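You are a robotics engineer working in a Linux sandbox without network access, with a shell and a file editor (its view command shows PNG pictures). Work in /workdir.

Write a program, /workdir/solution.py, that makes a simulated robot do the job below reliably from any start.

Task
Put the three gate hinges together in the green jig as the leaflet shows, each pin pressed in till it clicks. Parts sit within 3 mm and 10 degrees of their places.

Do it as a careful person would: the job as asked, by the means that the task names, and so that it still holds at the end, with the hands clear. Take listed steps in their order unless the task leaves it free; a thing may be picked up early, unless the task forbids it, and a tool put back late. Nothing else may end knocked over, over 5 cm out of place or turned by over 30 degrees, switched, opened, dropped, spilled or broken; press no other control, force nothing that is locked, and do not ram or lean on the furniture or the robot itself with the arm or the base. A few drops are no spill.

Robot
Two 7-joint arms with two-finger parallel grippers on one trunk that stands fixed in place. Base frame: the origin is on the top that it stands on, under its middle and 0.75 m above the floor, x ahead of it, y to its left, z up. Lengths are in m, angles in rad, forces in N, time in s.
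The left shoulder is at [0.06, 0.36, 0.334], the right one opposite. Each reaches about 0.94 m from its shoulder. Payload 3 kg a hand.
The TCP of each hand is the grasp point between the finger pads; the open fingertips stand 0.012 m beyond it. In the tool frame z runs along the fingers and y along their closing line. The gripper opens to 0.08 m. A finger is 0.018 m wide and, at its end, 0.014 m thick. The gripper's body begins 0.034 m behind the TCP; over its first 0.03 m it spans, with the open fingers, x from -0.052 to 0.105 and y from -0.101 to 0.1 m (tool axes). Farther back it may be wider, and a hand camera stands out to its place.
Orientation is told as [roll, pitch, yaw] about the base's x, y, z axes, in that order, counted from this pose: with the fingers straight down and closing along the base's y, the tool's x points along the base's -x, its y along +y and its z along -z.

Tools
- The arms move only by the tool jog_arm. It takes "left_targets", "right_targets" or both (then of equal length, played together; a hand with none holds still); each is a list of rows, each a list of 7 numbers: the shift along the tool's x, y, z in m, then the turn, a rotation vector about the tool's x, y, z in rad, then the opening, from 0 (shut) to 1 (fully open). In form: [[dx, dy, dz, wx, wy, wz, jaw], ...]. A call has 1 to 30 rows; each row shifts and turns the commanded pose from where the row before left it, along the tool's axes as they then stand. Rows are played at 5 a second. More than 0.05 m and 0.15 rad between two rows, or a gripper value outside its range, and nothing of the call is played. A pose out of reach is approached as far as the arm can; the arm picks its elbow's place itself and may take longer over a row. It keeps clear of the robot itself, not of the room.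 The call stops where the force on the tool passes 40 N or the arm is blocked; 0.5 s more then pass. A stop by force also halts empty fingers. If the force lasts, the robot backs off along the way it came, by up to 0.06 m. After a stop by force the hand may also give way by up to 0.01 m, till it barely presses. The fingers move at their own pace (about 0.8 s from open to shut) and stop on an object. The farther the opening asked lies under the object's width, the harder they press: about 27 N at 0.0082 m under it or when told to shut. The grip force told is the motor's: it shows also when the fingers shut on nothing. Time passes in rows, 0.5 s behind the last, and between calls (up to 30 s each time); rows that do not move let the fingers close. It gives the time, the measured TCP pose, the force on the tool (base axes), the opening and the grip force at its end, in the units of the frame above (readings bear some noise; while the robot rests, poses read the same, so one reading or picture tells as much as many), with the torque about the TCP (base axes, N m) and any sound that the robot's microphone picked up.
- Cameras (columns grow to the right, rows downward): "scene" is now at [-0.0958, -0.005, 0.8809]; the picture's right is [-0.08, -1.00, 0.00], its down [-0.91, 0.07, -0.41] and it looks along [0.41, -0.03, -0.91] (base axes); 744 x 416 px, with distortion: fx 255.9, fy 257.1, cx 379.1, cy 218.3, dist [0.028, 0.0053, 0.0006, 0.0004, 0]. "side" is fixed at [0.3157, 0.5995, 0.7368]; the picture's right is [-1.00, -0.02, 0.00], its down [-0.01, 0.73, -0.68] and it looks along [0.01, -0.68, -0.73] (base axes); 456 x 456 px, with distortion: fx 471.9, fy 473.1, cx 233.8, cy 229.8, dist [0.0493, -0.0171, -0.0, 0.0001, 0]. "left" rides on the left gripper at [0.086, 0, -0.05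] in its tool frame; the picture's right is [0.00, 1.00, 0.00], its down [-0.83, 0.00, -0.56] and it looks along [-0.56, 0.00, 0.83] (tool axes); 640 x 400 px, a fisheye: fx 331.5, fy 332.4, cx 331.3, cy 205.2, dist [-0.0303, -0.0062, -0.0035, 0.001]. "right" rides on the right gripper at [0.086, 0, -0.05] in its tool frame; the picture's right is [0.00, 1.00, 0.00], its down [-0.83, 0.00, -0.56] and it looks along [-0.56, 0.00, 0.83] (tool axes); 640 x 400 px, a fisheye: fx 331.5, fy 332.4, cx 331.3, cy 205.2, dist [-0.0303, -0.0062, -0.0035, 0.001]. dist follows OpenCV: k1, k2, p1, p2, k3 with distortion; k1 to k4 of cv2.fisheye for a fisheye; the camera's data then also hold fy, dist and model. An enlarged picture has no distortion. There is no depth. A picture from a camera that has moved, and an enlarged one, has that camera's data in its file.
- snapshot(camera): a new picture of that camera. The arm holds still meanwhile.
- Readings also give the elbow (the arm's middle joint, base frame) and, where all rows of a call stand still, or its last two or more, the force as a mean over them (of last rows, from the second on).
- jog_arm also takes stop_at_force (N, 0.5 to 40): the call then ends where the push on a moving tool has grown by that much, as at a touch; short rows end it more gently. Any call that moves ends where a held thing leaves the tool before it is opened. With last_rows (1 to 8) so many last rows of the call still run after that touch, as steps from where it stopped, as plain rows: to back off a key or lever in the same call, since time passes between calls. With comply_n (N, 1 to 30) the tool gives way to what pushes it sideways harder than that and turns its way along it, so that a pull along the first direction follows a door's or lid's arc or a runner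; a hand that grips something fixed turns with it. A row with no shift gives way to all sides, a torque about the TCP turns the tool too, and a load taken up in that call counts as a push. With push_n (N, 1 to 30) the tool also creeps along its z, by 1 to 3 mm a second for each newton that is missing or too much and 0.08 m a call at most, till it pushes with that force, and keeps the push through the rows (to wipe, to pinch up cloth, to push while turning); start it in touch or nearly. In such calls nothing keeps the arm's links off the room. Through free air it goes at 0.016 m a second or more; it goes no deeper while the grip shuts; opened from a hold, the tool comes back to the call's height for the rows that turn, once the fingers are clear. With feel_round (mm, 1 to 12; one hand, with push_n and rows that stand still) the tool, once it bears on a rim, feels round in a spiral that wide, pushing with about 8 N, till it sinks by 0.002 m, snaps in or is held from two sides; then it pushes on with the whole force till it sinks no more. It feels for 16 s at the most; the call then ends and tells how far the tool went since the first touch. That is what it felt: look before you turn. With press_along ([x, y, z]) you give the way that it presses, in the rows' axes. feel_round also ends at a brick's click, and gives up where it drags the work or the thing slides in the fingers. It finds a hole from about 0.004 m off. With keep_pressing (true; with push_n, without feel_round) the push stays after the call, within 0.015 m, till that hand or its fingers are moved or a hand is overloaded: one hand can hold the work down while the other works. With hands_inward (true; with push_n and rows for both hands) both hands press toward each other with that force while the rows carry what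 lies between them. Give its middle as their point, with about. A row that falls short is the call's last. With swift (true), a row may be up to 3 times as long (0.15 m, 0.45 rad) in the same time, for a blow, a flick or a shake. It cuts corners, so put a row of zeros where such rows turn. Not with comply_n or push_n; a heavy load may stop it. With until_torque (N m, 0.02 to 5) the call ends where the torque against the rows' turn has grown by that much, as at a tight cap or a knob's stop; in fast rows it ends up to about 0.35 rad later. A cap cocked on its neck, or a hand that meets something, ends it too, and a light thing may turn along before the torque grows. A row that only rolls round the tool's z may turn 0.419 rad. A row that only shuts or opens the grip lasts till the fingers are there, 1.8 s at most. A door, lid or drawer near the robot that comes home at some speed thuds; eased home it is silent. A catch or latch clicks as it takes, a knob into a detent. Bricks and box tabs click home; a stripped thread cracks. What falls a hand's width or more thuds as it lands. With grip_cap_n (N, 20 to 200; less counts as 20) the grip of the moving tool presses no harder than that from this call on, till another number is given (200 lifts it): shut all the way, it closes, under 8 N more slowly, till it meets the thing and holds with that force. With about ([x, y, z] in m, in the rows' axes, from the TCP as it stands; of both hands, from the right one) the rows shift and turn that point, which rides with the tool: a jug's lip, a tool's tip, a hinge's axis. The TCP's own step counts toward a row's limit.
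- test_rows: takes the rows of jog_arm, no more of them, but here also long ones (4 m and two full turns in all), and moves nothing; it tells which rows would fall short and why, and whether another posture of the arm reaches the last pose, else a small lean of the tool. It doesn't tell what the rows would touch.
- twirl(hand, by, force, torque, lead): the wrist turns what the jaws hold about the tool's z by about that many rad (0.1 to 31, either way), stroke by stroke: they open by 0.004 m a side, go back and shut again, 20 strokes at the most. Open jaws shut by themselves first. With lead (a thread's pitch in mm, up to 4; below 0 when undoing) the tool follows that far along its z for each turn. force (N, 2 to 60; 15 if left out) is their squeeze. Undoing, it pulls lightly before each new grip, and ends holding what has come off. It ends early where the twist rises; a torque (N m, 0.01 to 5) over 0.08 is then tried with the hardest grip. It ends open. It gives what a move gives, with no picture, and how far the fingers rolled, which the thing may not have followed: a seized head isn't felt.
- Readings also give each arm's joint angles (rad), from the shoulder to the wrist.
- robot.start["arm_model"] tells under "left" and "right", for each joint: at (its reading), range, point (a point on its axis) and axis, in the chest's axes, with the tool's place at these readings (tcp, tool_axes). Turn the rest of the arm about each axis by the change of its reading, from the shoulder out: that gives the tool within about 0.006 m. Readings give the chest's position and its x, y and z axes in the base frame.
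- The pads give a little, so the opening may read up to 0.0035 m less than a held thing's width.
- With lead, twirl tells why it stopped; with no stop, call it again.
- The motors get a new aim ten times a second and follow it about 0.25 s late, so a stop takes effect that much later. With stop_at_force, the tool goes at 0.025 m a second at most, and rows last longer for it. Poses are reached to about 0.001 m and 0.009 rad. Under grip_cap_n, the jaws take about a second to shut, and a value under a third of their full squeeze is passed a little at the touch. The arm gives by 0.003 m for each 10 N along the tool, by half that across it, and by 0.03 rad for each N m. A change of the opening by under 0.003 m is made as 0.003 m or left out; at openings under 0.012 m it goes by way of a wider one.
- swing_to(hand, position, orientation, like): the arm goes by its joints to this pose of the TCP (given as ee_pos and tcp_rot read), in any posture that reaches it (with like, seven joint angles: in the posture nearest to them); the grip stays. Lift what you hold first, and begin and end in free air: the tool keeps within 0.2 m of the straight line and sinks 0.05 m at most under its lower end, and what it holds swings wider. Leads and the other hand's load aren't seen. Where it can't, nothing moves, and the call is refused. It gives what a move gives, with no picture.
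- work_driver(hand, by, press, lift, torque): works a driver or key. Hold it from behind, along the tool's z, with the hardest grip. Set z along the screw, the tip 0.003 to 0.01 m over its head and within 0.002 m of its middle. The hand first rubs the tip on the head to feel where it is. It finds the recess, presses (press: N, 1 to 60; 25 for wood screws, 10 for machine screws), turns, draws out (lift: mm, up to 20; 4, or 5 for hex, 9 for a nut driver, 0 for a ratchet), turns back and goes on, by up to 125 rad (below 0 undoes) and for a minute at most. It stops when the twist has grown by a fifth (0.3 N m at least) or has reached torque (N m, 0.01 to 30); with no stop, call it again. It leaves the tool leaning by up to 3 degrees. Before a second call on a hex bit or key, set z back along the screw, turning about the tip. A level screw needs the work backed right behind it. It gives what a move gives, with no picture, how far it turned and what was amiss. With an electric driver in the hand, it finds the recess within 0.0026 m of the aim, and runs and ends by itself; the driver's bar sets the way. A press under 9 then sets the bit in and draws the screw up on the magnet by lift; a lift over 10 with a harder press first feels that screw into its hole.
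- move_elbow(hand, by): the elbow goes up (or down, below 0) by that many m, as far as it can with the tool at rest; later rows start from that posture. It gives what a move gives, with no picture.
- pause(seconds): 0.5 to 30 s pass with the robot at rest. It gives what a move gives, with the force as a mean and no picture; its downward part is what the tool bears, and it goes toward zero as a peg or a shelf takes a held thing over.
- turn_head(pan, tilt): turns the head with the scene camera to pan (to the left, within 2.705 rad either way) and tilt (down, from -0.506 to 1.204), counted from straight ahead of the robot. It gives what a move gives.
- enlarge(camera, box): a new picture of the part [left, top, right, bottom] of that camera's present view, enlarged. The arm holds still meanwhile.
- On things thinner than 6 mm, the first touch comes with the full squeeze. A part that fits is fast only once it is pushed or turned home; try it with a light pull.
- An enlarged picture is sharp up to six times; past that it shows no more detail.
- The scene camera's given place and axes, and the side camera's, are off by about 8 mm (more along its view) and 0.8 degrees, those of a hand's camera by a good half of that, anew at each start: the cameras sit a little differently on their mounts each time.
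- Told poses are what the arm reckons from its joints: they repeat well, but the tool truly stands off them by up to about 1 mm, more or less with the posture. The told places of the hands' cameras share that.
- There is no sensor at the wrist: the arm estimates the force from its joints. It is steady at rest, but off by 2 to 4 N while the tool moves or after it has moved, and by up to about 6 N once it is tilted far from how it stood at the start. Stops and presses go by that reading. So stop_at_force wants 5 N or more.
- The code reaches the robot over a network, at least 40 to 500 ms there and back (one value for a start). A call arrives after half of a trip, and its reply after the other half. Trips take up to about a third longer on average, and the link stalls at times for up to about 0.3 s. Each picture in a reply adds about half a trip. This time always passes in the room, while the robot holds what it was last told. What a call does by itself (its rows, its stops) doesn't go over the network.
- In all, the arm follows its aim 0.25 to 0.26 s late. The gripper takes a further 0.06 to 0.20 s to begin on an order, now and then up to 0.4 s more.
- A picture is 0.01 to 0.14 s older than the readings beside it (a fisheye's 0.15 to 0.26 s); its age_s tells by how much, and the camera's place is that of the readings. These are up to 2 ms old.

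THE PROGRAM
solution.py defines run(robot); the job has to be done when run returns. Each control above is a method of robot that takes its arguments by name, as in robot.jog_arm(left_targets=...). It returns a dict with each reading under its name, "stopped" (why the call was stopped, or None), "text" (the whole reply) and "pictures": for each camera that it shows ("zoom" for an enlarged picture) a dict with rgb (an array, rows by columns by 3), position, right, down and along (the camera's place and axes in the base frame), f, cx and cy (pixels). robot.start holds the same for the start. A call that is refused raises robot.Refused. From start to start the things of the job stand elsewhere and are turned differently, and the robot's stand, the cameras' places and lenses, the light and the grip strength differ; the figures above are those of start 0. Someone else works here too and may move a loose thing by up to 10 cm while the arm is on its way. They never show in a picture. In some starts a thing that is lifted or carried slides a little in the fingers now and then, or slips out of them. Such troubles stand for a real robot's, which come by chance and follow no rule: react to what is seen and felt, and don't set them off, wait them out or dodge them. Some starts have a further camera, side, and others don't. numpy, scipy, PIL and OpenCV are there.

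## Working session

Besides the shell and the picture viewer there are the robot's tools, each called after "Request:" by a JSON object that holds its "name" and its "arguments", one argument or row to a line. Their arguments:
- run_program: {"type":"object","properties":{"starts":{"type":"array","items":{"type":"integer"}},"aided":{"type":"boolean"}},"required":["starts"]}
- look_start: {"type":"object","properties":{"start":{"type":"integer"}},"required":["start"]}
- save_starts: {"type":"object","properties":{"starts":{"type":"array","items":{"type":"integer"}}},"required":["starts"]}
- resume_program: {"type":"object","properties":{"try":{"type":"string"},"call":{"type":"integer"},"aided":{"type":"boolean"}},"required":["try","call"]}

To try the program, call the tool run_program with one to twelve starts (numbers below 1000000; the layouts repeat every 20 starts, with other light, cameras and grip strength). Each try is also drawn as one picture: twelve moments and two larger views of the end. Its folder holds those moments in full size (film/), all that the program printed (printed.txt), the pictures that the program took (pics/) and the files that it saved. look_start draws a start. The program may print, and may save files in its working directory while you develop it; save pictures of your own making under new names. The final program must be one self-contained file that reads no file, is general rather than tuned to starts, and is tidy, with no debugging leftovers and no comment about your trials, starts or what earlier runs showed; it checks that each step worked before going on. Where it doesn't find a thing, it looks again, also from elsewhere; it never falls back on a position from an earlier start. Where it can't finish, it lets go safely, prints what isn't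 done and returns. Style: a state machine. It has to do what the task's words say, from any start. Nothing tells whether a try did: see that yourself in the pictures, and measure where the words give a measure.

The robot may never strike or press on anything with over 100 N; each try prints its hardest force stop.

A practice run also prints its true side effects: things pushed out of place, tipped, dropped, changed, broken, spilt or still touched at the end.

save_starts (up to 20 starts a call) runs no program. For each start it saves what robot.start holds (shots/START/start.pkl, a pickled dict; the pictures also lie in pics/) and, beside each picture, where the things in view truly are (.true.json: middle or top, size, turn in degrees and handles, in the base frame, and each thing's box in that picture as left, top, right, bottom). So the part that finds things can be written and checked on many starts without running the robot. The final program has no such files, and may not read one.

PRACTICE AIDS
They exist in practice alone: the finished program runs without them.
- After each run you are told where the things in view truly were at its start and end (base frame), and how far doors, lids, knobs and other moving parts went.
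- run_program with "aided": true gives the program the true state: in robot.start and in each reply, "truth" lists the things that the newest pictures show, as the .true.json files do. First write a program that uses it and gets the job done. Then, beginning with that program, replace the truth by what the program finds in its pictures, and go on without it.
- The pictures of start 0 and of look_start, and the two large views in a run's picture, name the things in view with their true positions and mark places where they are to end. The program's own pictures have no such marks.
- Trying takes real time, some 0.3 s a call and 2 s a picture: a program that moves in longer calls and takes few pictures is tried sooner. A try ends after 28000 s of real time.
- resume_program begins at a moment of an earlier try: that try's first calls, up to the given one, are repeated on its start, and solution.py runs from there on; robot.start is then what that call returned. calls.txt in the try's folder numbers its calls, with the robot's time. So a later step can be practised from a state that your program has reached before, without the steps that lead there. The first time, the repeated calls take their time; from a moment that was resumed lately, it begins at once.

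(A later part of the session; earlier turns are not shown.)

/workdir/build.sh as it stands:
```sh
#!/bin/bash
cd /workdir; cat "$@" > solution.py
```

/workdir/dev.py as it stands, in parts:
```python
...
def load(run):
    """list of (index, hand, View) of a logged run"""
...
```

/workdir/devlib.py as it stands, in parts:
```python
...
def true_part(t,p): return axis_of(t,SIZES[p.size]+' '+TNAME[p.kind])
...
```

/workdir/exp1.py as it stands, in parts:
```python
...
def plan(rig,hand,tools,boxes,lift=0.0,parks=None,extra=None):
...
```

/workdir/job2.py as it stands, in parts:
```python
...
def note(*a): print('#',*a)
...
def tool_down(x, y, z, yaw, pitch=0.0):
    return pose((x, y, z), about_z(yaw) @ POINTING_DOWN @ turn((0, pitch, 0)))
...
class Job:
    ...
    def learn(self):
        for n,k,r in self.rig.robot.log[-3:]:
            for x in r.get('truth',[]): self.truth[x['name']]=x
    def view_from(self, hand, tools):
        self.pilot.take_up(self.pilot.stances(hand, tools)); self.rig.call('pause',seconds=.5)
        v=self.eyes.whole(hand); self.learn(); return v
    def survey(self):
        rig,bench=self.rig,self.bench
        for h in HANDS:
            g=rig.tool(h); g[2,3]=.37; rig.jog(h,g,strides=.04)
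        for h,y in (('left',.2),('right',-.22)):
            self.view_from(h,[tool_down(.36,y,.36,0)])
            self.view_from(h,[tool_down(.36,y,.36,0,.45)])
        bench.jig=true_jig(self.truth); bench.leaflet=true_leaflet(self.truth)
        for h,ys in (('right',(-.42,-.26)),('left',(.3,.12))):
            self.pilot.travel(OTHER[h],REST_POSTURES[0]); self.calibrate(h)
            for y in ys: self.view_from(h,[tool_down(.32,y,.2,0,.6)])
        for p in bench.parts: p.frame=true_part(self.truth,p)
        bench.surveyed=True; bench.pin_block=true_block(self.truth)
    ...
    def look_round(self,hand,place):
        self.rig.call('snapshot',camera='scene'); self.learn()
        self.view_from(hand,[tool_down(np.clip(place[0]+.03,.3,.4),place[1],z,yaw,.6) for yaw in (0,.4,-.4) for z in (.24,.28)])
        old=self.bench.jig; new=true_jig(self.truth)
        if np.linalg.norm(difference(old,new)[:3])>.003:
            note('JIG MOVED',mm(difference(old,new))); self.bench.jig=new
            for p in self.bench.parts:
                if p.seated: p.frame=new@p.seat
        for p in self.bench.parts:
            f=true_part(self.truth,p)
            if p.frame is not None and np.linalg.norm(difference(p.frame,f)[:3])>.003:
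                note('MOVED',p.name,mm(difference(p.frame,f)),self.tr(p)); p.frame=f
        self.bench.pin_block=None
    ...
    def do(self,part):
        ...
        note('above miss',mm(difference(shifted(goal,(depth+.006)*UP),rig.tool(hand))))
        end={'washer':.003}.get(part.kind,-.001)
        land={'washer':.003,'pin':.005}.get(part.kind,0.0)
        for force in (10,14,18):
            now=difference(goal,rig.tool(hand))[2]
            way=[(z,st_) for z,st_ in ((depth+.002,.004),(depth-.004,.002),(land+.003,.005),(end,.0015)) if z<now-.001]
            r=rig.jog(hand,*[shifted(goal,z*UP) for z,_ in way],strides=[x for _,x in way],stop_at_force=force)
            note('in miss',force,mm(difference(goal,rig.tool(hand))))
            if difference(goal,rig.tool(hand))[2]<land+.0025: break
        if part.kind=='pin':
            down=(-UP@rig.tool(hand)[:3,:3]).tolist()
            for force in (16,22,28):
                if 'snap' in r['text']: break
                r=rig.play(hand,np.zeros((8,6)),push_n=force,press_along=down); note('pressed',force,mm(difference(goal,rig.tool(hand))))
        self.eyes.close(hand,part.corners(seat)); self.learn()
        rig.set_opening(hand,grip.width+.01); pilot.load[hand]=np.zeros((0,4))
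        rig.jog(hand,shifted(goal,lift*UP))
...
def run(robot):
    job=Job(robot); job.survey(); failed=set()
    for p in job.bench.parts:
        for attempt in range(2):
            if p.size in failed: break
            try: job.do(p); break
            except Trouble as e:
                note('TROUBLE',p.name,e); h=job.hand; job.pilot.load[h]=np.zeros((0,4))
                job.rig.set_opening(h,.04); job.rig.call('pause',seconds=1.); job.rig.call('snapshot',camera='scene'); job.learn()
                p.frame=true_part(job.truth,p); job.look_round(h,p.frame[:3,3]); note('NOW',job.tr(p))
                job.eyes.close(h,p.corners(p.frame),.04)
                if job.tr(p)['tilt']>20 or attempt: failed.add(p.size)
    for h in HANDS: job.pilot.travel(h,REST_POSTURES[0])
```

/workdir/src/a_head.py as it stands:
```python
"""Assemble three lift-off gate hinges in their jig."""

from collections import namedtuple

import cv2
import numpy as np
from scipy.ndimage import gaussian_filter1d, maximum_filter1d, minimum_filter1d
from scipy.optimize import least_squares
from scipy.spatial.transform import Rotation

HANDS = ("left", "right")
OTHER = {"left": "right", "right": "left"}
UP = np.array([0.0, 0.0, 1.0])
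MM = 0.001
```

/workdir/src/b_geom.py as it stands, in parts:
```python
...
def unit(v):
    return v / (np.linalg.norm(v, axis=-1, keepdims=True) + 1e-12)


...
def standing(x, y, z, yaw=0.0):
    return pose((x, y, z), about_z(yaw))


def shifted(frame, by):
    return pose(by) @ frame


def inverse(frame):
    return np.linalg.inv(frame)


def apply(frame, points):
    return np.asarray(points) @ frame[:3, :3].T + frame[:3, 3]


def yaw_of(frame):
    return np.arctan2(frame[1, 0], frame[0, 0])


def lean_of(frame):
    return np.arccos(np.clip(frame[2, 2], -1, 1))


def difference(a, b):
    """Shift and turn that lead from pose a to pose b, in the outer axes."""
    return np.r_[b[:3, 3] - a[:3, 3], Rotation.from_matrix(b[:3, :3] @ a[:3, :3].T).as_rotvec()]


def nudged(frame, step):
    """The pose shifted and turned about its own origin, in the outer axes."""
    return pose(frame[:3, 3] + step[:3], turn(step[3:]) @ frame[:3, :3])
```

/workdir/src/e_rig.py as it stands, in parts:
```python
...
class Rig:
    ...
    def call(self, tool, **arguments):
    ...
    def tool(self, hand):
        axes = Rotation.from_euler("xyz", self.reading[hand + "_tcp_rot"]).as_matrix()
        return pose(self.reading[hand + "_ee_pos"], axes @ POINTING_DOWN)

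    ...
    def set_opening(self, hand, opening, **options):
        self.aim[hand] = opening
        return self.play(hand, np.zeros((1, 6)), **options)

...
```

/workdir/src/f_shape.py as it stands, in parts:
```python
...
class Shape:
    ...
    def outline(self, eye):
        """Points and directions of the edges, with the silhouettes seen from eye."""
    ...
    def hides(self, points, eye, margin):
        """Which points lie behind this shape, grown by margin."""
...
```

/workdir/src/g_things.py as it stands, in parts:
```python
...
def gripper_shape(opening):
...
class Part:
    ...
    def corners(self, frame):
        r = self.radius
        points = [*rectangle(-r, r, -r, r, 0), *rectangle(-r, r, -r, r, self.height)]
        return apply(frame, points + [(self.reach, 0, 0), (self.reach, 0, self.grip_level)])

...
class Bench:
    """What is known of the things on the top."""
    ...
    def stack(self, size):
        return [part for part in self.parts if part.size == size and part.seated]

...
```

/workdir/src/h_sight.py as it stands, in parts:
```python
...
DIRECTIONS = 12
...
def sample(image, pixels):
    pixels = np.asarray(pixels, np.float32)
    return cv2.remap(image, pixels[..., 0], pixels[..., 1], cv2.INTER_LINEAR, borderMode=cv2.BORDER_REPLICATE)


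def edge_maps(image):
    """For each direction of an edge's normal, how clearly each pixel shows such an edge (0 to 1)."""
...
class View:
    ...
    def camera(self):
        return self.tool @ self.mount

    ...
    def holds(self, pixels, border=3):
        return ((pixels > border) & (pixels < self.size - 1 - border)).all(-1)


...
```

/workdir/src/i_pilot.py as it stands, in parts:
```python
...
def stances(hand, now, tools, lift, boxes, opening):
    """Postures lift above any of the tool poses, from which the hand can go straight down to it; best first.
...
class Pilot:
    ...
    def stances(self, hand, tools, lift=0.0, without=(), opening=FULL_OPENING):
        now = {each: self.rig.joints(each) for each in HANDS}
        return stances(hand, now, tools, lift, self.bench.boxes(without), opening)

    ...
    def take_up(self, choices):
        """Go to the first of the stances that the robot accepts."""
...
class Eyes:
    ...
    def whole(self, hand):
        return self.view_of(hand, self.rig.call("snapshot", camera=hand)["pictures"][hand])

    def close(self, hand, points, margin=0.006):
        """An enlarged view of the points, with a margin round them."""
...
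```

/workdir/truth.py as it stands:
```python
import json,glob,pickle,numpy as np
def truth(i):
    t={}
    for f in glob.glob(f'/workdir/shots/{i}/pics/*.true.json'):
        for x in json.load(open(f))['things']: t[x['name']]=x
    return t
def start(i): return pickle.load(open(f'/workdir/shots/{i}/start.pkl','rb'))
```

View /workdir/pics/z.png

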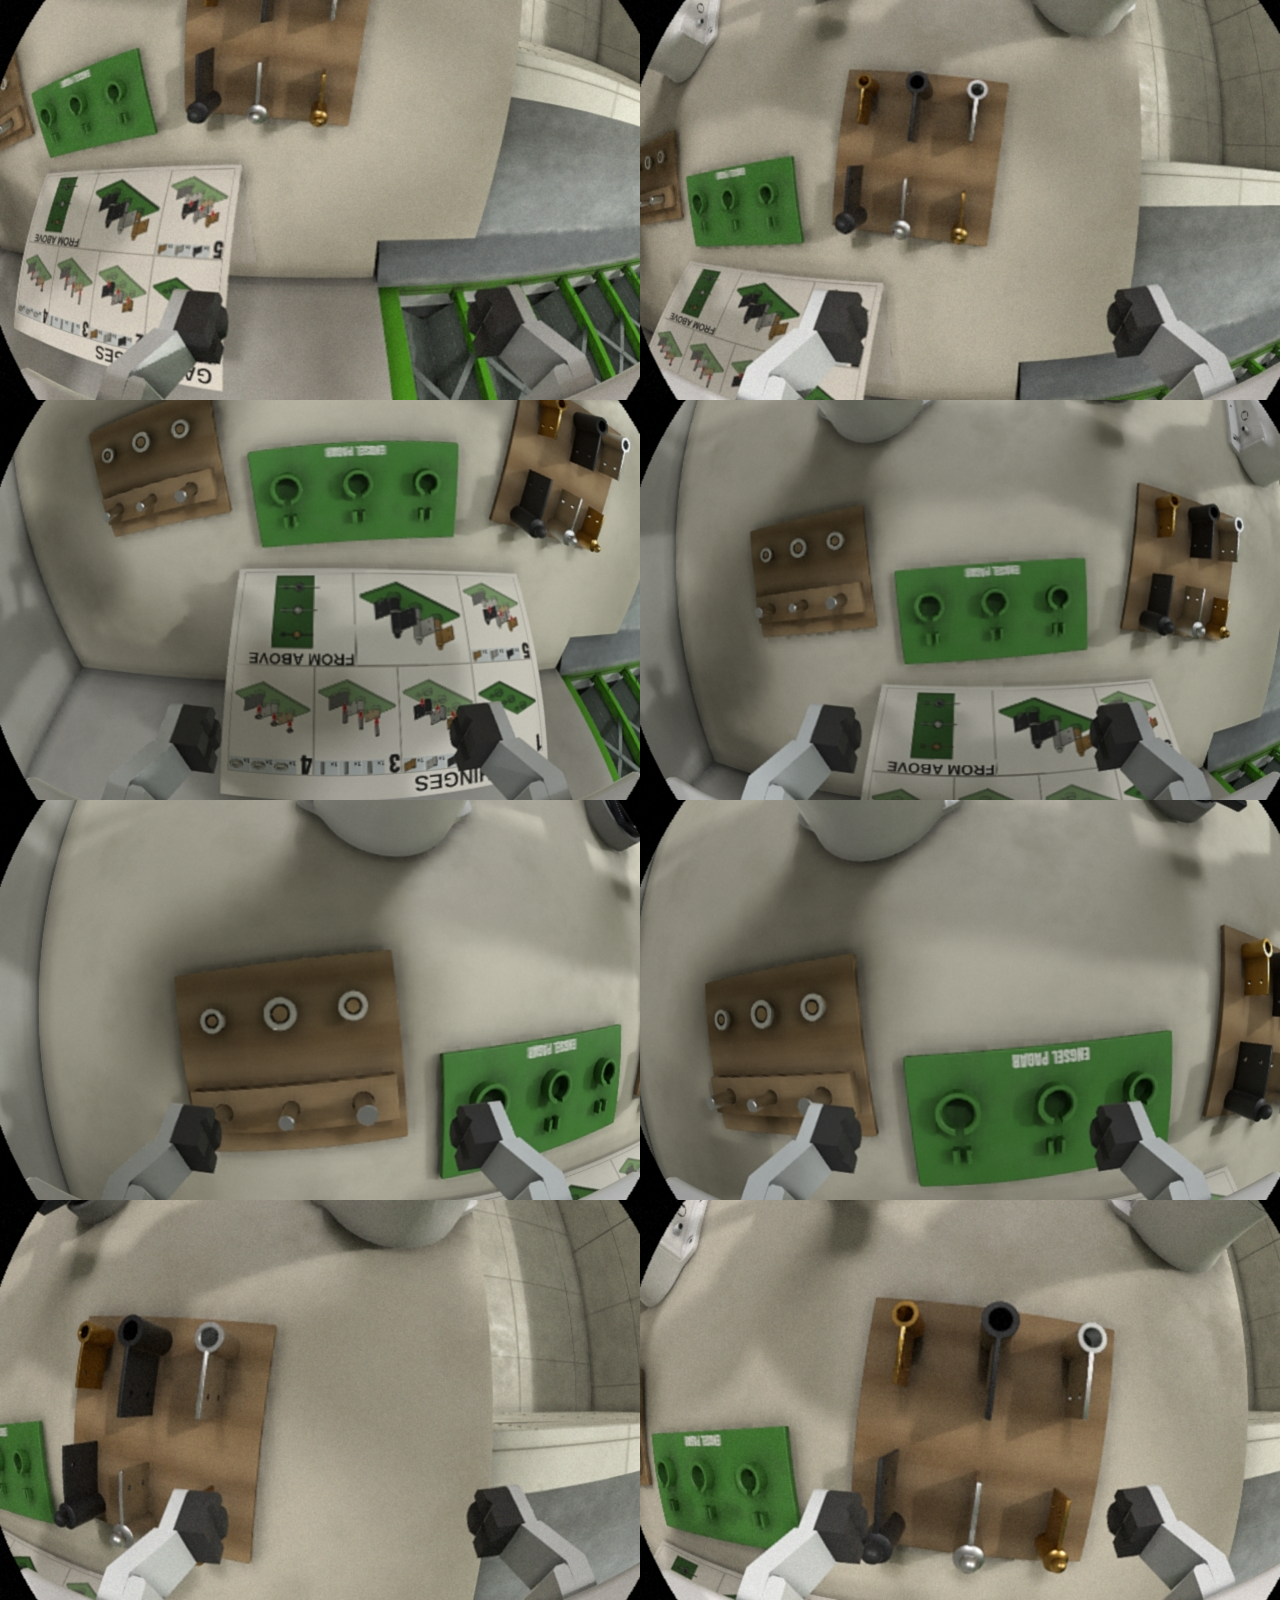

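```bash
cd /workdir && cat > src/h_sweep.py <<'E'


# ---------------------------------------------------------------- searching the top

WORK_AREA = np.array([(0.04, -0.62), (0.58, 0.54)])


def around(place, reach):
    return np.clip([place[:2] - reach, place[:2] + reach], *WORK_AREA)


class Plan:
    """The edges in a view, as they lie on the top when cast there from the camera."""

    def __init__(self, view, grain):
        self.eye, self.grain, self.corner = view.camera[:3, 3], grain, WORK_AREA[0] - 0.2
        finer = min(1.0, 2 * self.eye[2] / view.focal[0] / grain)
        x, y = (np.arange(low, high, grain) for low, high in zip(self.corner, WORK_AREA[1] + (0.6, 0.2)))
        places = np.stack(np.broadcast_arrays(x[:, None], y, 0.0), -1)
        points = apply(inverse(view.camera), places)
        pixels = view.pixels(points)
        self.image = sample(cv2.GaussianBlur(view.image, (0, 0), 0.3 / finer), pixels)
        self.shown = view.holds(pixels) & (unit(points)[..., 2] > 0.5)
        few = apply(inverse(view.tool), places[::4, ::4]).reshape(-1, 3)
        hidden = gripper_shape(view.opening).hides(view.mount[:3, 3] + 0.17 * unit(few - view.mount[:3, 3]), view.mount[:3, 3], 0.003)
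        self.shown &= ~np.kron(hidden.reshape(-(-len(x) // 4), -1), np.ones((4, 4), bool))[:len(x), :len(y)]
        self.maps = edge_maps(self.image) * self.shown

    def cast(self, points):
        """Rows and columns of the plan on which points fall."""
        stretch = self.eye[2] / np.maximum(self.eye[2] - points[..., 2:], 0.02)
        return (self.eye[:2] + stretch * (points - self.eye)[..., :2] - self.corner) / self.grain

    def tally(self, shape, frame, dx, dy, most=90):
        """For the shape at each shift from frame: how well its edges are borne out, and what share is in sight."""
        eye = apply(inverse(frame), self.eye)
        points, ways = shape.outline(eye)
        seen = np.flatnonzero(~shape.hides(points, eye, -0.1 * MM))
        seen = seen[np.linspace(0, len(seen) - 1, min(most, len(seen))).astype(int)]
        places = apply(frame, points[seen])
        cells = self.cast(places)
        way = self.cast(apply(frame, points[seen] + 0.1 * MM * ways[seen])) - cells
        layer = np.round(np.arctan2(-way[:, 1], way[:, 0]) * DIRECTIONS / np.pi).astype(int) % DIRECTIONS
        rate = (self.cast(places + (1, 0, 0)) - cells)[:, :1]
        rows, columns = (np.clip(cells[:, i, None] + rate * shift + 0.5, 0, self.shown.shape[i] - 1).astype(int)
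                         for i, shift in enumerate((dx, dy)))
        rows, columns = rows[:, :, None], columns[:, None]
        return self.maps[layer[:, None, None], rows, columns].mean(0), self.shown[rows[::6], columns[::6]].mean(0)


def sweep(plans, shape, rests, area, count, tile=0.09):
    """The likeliest frames of a shape that lies like one of the rests, shifted to anywhere in the area."""
    grain, found = plans[0].grain, []
    xs, ys = (np.array_split(np.arange(low, high + 1e-6, grain), 1 + int((high - low) / tile)) for low, high in area.T)
    for x, y in product(xs, ys):
        middle = np.array([x.mean(), y.mean(), 0])
        near = [plan for plan in plans if plan.shown[np.ix_(*(
            np.clip(plan.cast(middle)[i] + np.linspace(-tile, tile, 5) / 2 / grain, 0, plan.shown.shape[i] - 1).astype(int)
            for i in range(2)))].any()]
        for rest in rests if near else []:
            merit, sight = np.sum([plan.tally(shape, shifted(rest, middle), x - middle[0], y - middle[1]) for plan in near], 0)
            merit /= sight + 0.7
            peaks = np.argwhere(merit == cv2.dilate(merit, np.ones((7, 7))))
            for i, j in peaks[np.argsort(-merit[tuple(peaks.T)])[:3]]:
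                found.append((merit[i, j], rest, (x[i], y[j], 0)))
    result = []
    for merit, rest, shift in sorted(found, key=lambda each: -each[0])[:60 * count]:
        frame = shifted(rest, shift)
        if len(result) < count and all(np.abs(difference(frame, other) / ((0.008,) * 3 + (0.5,) * 3)).max() > 1 for _, other in result):
            result.append((merit, frame))
    return result
E
sed -i 's/^from collections import namedtuple/from collections import namedtuple\nfrom itertools import product/' src/a_head.py
cat >> dev.py <<'E'
import re
def loadcal(run):
    V,told,L=load(run); txt=open(f'/workdir/runs/{run}/printed.txt').read(); M={}
    for h in HANDS:
        m=re.search(r'# mount %s \[([^\]]*)\]'%h,txt); d=np.array([float(x) for x in m.group(1).replace('|',' ').split()])
        M[h]=told[h]@nudged(np.eye(4),np.r_[d[:3]*MM,np.radians(d[3:])])
    for v in V: v.told=v.mount; v.mount=M[v.hand]
    t={}
    for n,k,r in L[:60]:
        for x in r.get('truth',[]): t.setdefault(x['name'],x)
    return V,t,L
E
cat > t16.py <<'E'
from dev import *
import sys
for run in sys.argv[2:]:
    V,t,L=loadcal(run); V=[v for v in V if v.fisheye is not None and v.i<60]
    use=[V[int(c)] for c in sys.argv[1].split(',')]
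    t0=time.time(); plans=[Plan(v,1.2*MM) for v in use]; t1=time.time(); out=[]
    for p in Bench().parts:
        r=sweep(plans,p.core,[standing(0,0,p.store_level)],WORK_AREA,12); f=true_part(t,p)
        d=[np.linalg.norm((g-f)[:2,3]) for m,g in r]; k=int(np.argmin(d))
        allp=[true_part(t,q) for q in Bench().parts if q.kind==p.kind]
        wrong=[m for m,g in r if min(np.linalg.norm((g-a)[:2,3]) for a in allp)>.02]
        out.append('%s%d:%s %.0f/%.0f'%(p.kind[0],p.size,k if d[k]<.003 else 'X',100*r[k][0],100*wrong[0]))
    print(run,'%.1f %.1fs'%(t1-t0,time.time()-t1),' '.join(out),flush=True)
cv2.imwrite('pics/z.png',np.concatenate([np.concatenate([(p.image*p.shown[...,None])[100:700,100:-100] for p in plans[i:i+2]],1) for i in (0,2)],0)[...,::-1])
E
python3 t16.py 0,1,2,3 016_start8 016_start6 015_start0
```

```text
016_start8 7.7 13.7s l0:5 13/14 l1:1 16/14 l2:X 19/14 p0:0 14/14 p1:X 11/17 p2:X 10/19 w0:X 29/17 w1:0 25/19 w2:0 26/20 u0:2 12/13 u1:X 15/15 u2:0 17/13
016_start6 9.1 14.2s l0:0 17/15 l1:0 15/14 l2:0 19/16 p0:0 18/13 p1:0 20/15 p2:2 14/16 w0:1 18/16 w1:0 26/18 w2:X 23/18 u0:0 13/11 u1:0 17/13 u2:0 21/14
015_start0 8.1 14.4s l0:0 16/14 l1:0 17/13 l2:0 20/16 p0:2 15/15 p1:0 19/19 p2:3 14/19 w0:1 21/15 w1:0 29/17 w2:0 27/19 u0:1 13/13 u1:2 14/16 u2:0 20/17[ WARN:0@71.570] global loadsave.cpp:1063 imwrite_ Unsupported depth image for selected encoder is fallbacked to CV_8U.
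```

View /workdir/pics/z.png

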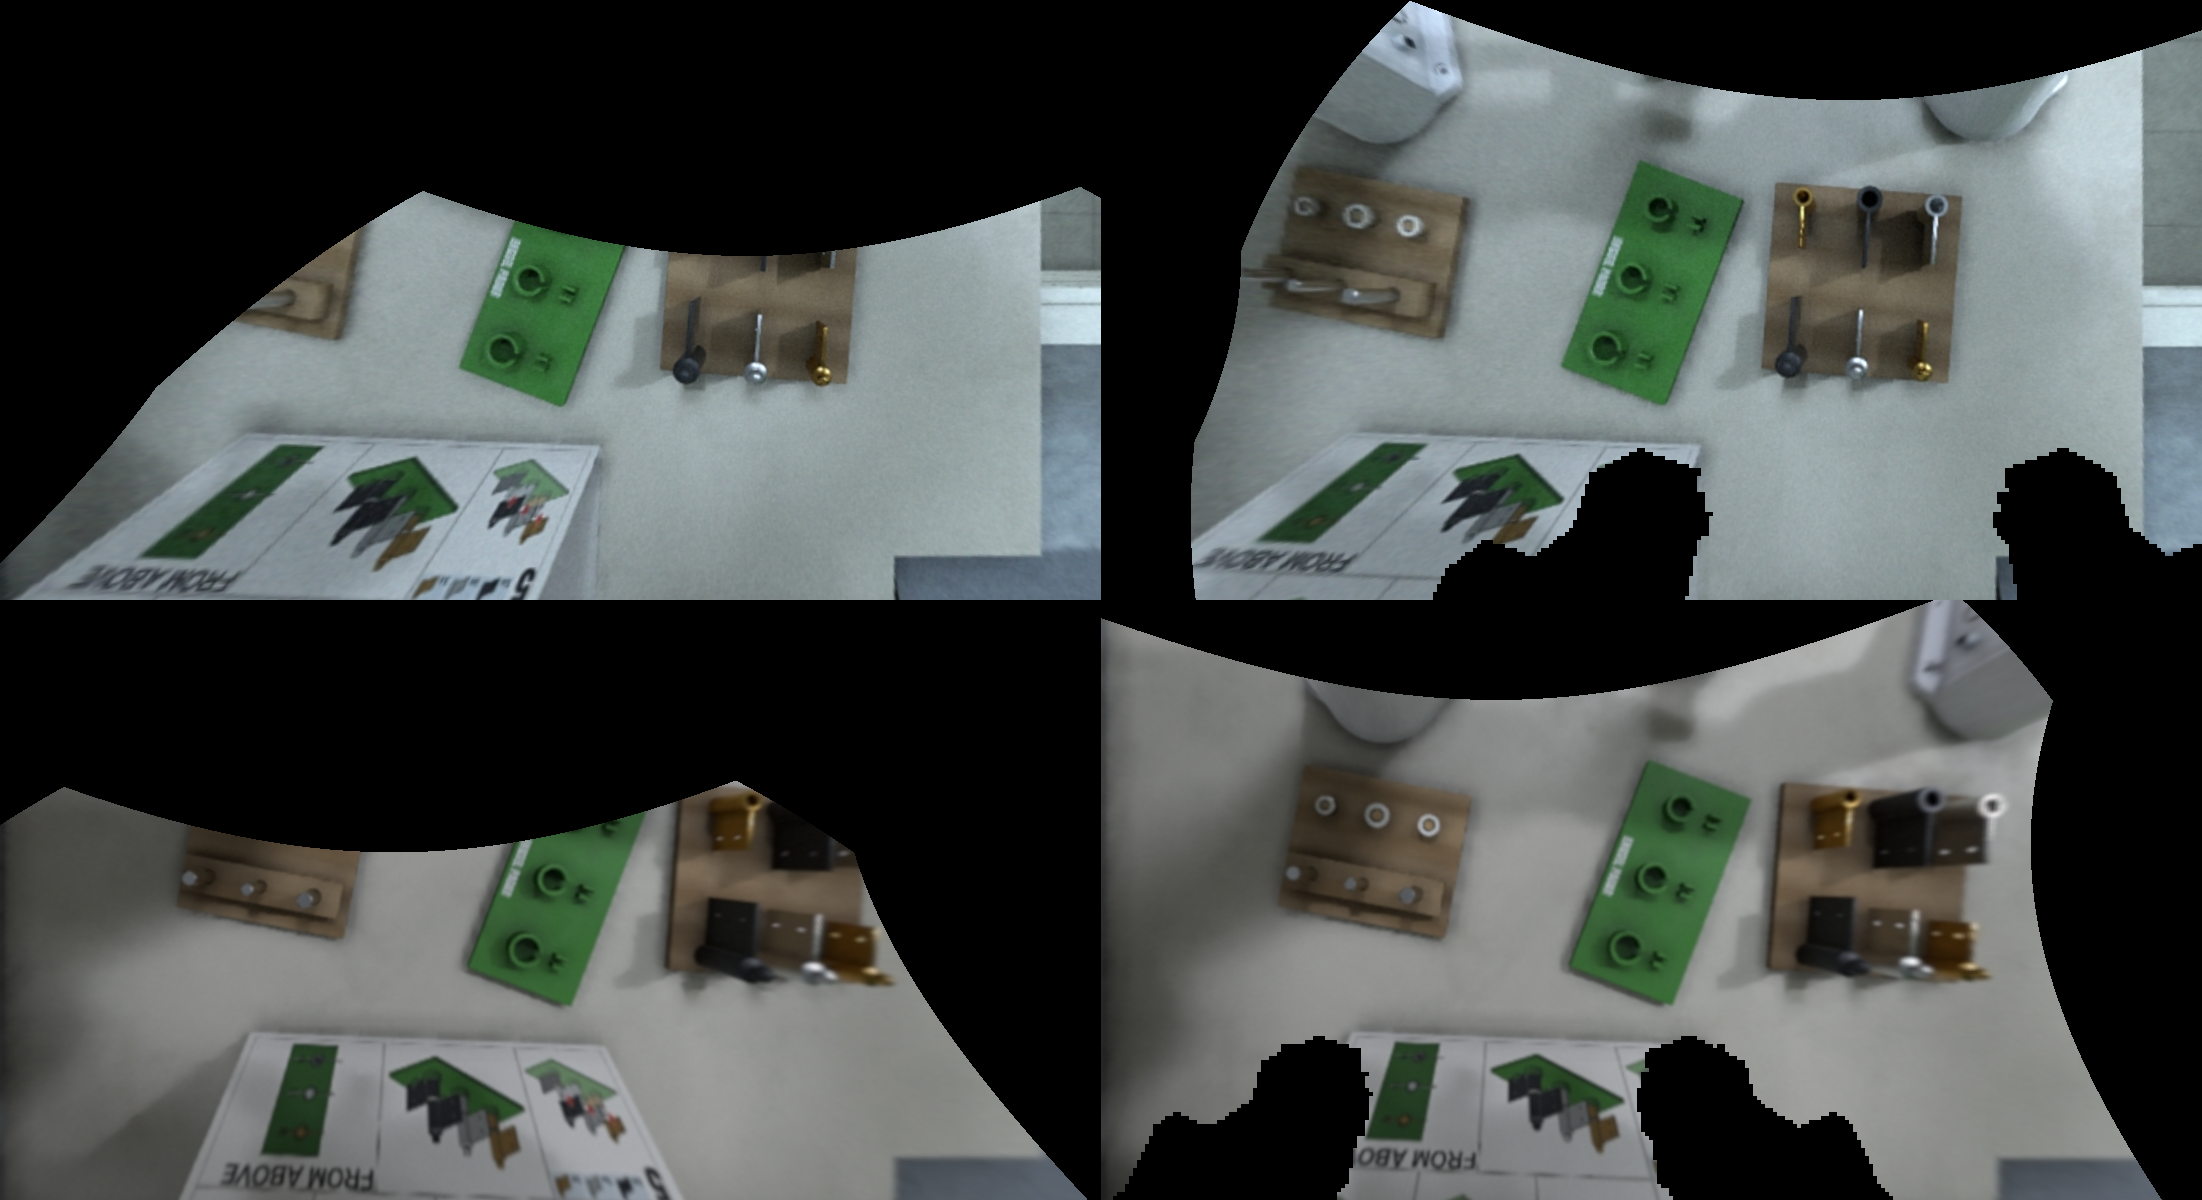

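```bash
cd /workdir && sed -i 's/Plan(v,1.2\*MM)/Plan(v,1.0*MM)/; s/\[standing(0,0,p.store_level)\],WORK_AREA/[standing(0,0,p.store_level)],np.array([WORK_AREA[0],(true_leaflet(t)[0,3]-.02,.54)])/' t16.py && python3 t16.py 7,8,12,13 016_start8 016_start6 015_start0 016_start3 2>&1 | grep -v WARN;  python3 t16.py 1,3,7,8,12,13 016_start8 016_start6 015_start0 016_start3 2>&1 | grep -v WARN
```

```text
016_start8 12.4 14.3s l0:1 18/19 l1:0 22/17 l2:0 23/12 p0:0 16/14 p1:X 16/16 p2:1 15/17 w0:0 31/15 w1:0 33/16 w2:0 33/17 u0:4 11/19 u1:6 10/15 u2:0 17/16
016_start6 13.0 10.5s l0:0 20/12 l1:0 25/15 l2:0 23/16 p0:0 16/11 p1:0 22/17 p2:2 18/20 w0:0 32/17 w1:0 28/18 w2:0 34/18 u0:0 15/12 u1:0 16/13 u2:0 22/14
015_start0 12.6 13.2s l0:0 20/14 l1:0 21/15 l2:0 24/15 p0:0 14/12 p1:1 16/14 p2:4 13/17 w0:0 30/16 w1:0 32/16 w2:0 33/18 u0:0 16/12 u1:5 10/15 u2:0 19/17
016_start3 12.4 12.7s l0:0 18/13 l1:0 20/15 l2:0 24/14 p0:1 13/13 p1:0 16/14 p2:2 15/16 w0:0 30/13 w1:0 31/14 w2:0 34/17 u0:0 14/12 u1:3 11/16 u2:0 18/16
016_start8 17.7 19.6s l0:0 18/13 l1:0 21/12 l2:0 22/13 p0:0 16/12 p1:X 11/14 p2:3 11/17 w0:0 32/16 w1:0 30/18 w2:0 29/18 u0:3 12/14 u1:5 9/17 u2:0 17/16
016_start6 16.5 16.1s l0:0 21/12 l1:0 23/14 l2:0 24/17 p0:1 16/13 p1:0 22/17 p2:3 16/19 w0:0 29/17 w1:0 30/19 w2:0 32/20 u0:0 14/13 u1:0 18/14 u2:0 23/14
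015_start0 17.6 20.3s l0:0 21/14 l1:0 22/15 l2:0 26/17 p0:0 16/13 p1:0 18/18 p2:3 15/20 w0:0 29/17 w1:0 34/19 w2:0 34/19 u0:0 14/14 u1:1 13/17 u2:0 21/19
016_start3 16.3 18.7s l0:0 18/11 l1:0 21/13 l2:0 24/15 p0:0 16/14 p1:2 17/19 p2:3 16/20 w0:0 29/15 w1:0 32/16 w2:0 33/17 u0:0 14/12 u1:2 11/17 u2:0 19/17
```

```bash
cd /workdir && python3 - <<'E'
import pickle,cv2
L=pickle.load(open('runs/016_start8/log.pkl','rb')); seen=set()
for n,k,r in L:
    if n=='enlarge':
        b=k['box']; w=b[2]-b[0]
        if w//40 not in seen:
            seen.add(w//40); p=r['pictures']['zoom']; print(b,w,cv2.imdecode(p['rgb'],1).shape,p['f'])
s=open('job2.py').read()
s=s.replace("""            for y in ys: self.view_from(h,[tool_down(.32,y,.2,0,.6)])
""","""            for y,d in zip(ys,(.36,.30)): self.scan([h],(.27,y,0),d,(0,.3,-.3))
""").replace("(('right',(-.42,-.26)),('left',(.3,.12)))","(('right',(-.28,-.42)),('left',(.14,.28)))")
s=s.replace("    def survey(self):","""    def scan(self,hands,place,distance,yaws):
        choices=[]
        for h in hands:
            tools=[]
            for yaw in yaws:
                for pitch in (.55,.3):
                    axes=tool_down(0,0,0,yaw,pitch); cam=axes@self.eyes.mount[h]
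                    tools.append(shifted(axes,np.array(place)-distance*cam[:3,2]-cam[:3,3]))
            choices+=[c._replace(cost=c.cost+.5*abs(lean_of(c.tool@self.eyes.mount[h])-np.pi)) for c in self.pilot.stances(h,tools)]
        st=self.pilot.take_up(sorted(choices,key=lambda c:c.cost)); h=st.hand
        self.rig.set_opening(h,.08); self.eyes.whole(h); self.learn()
        for x in (20,220,420):
            for y in (0,200): self.rig.call('enlarge',camera=h,box=[x,y,x+200,y+200])
        note('scan',h,st.tool[:3,3],yaw_of(st.tool))
    def survey(self):""")
a=s.index("        self.view_from(hand,[tool_down(np.clip(place[0]"); b=s.index("        old=self.bench.jig")
s=s[:a]+"""        for yaws,dy in (((0,.4,.8),.05),((-.4,-.8,-1.2),-.05)): self.scan(HANDS,(max(place[0],.22),place[1]+dy,0),.3,yaws)
"""+s[b:]
s=s.replace("                job.eyes.close(h,p.corners(p.frame),.04)\n","")
s=s.replace("<land+.0025: break","<(depth-.003 if part.kind=='washer' else land+.0025): break")
open('job2.py','w').write(s)
E
./build.sh src/[a-i]_*.py devlib.py job2.py harness.py && python3 -c "import solution"; df -h /workdir | tail -1; du -sh runs
```

```text
[466, 105, 584, 223] 118 (640, 640, 3) 1054.9
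[199, 100, 329, 230] 130 (640, 640, 3) 1472.3
[359, 0, 527, 168] 168 (640, 640, 3) 842.1
[236, 57, 458, 280] 222 (640, 640, 3) 840.7
[204, 89, 510, 395] 306 (640, 640, 3) 541.4
[223, 55, 473, 305] 250 (640, 640, 3) 734.6
[174, 25, 548, 400] 374 (640, 640, 3) 396.8
/dev/vda        252G  2.8G   79G   4% /
1.4G	runs
```

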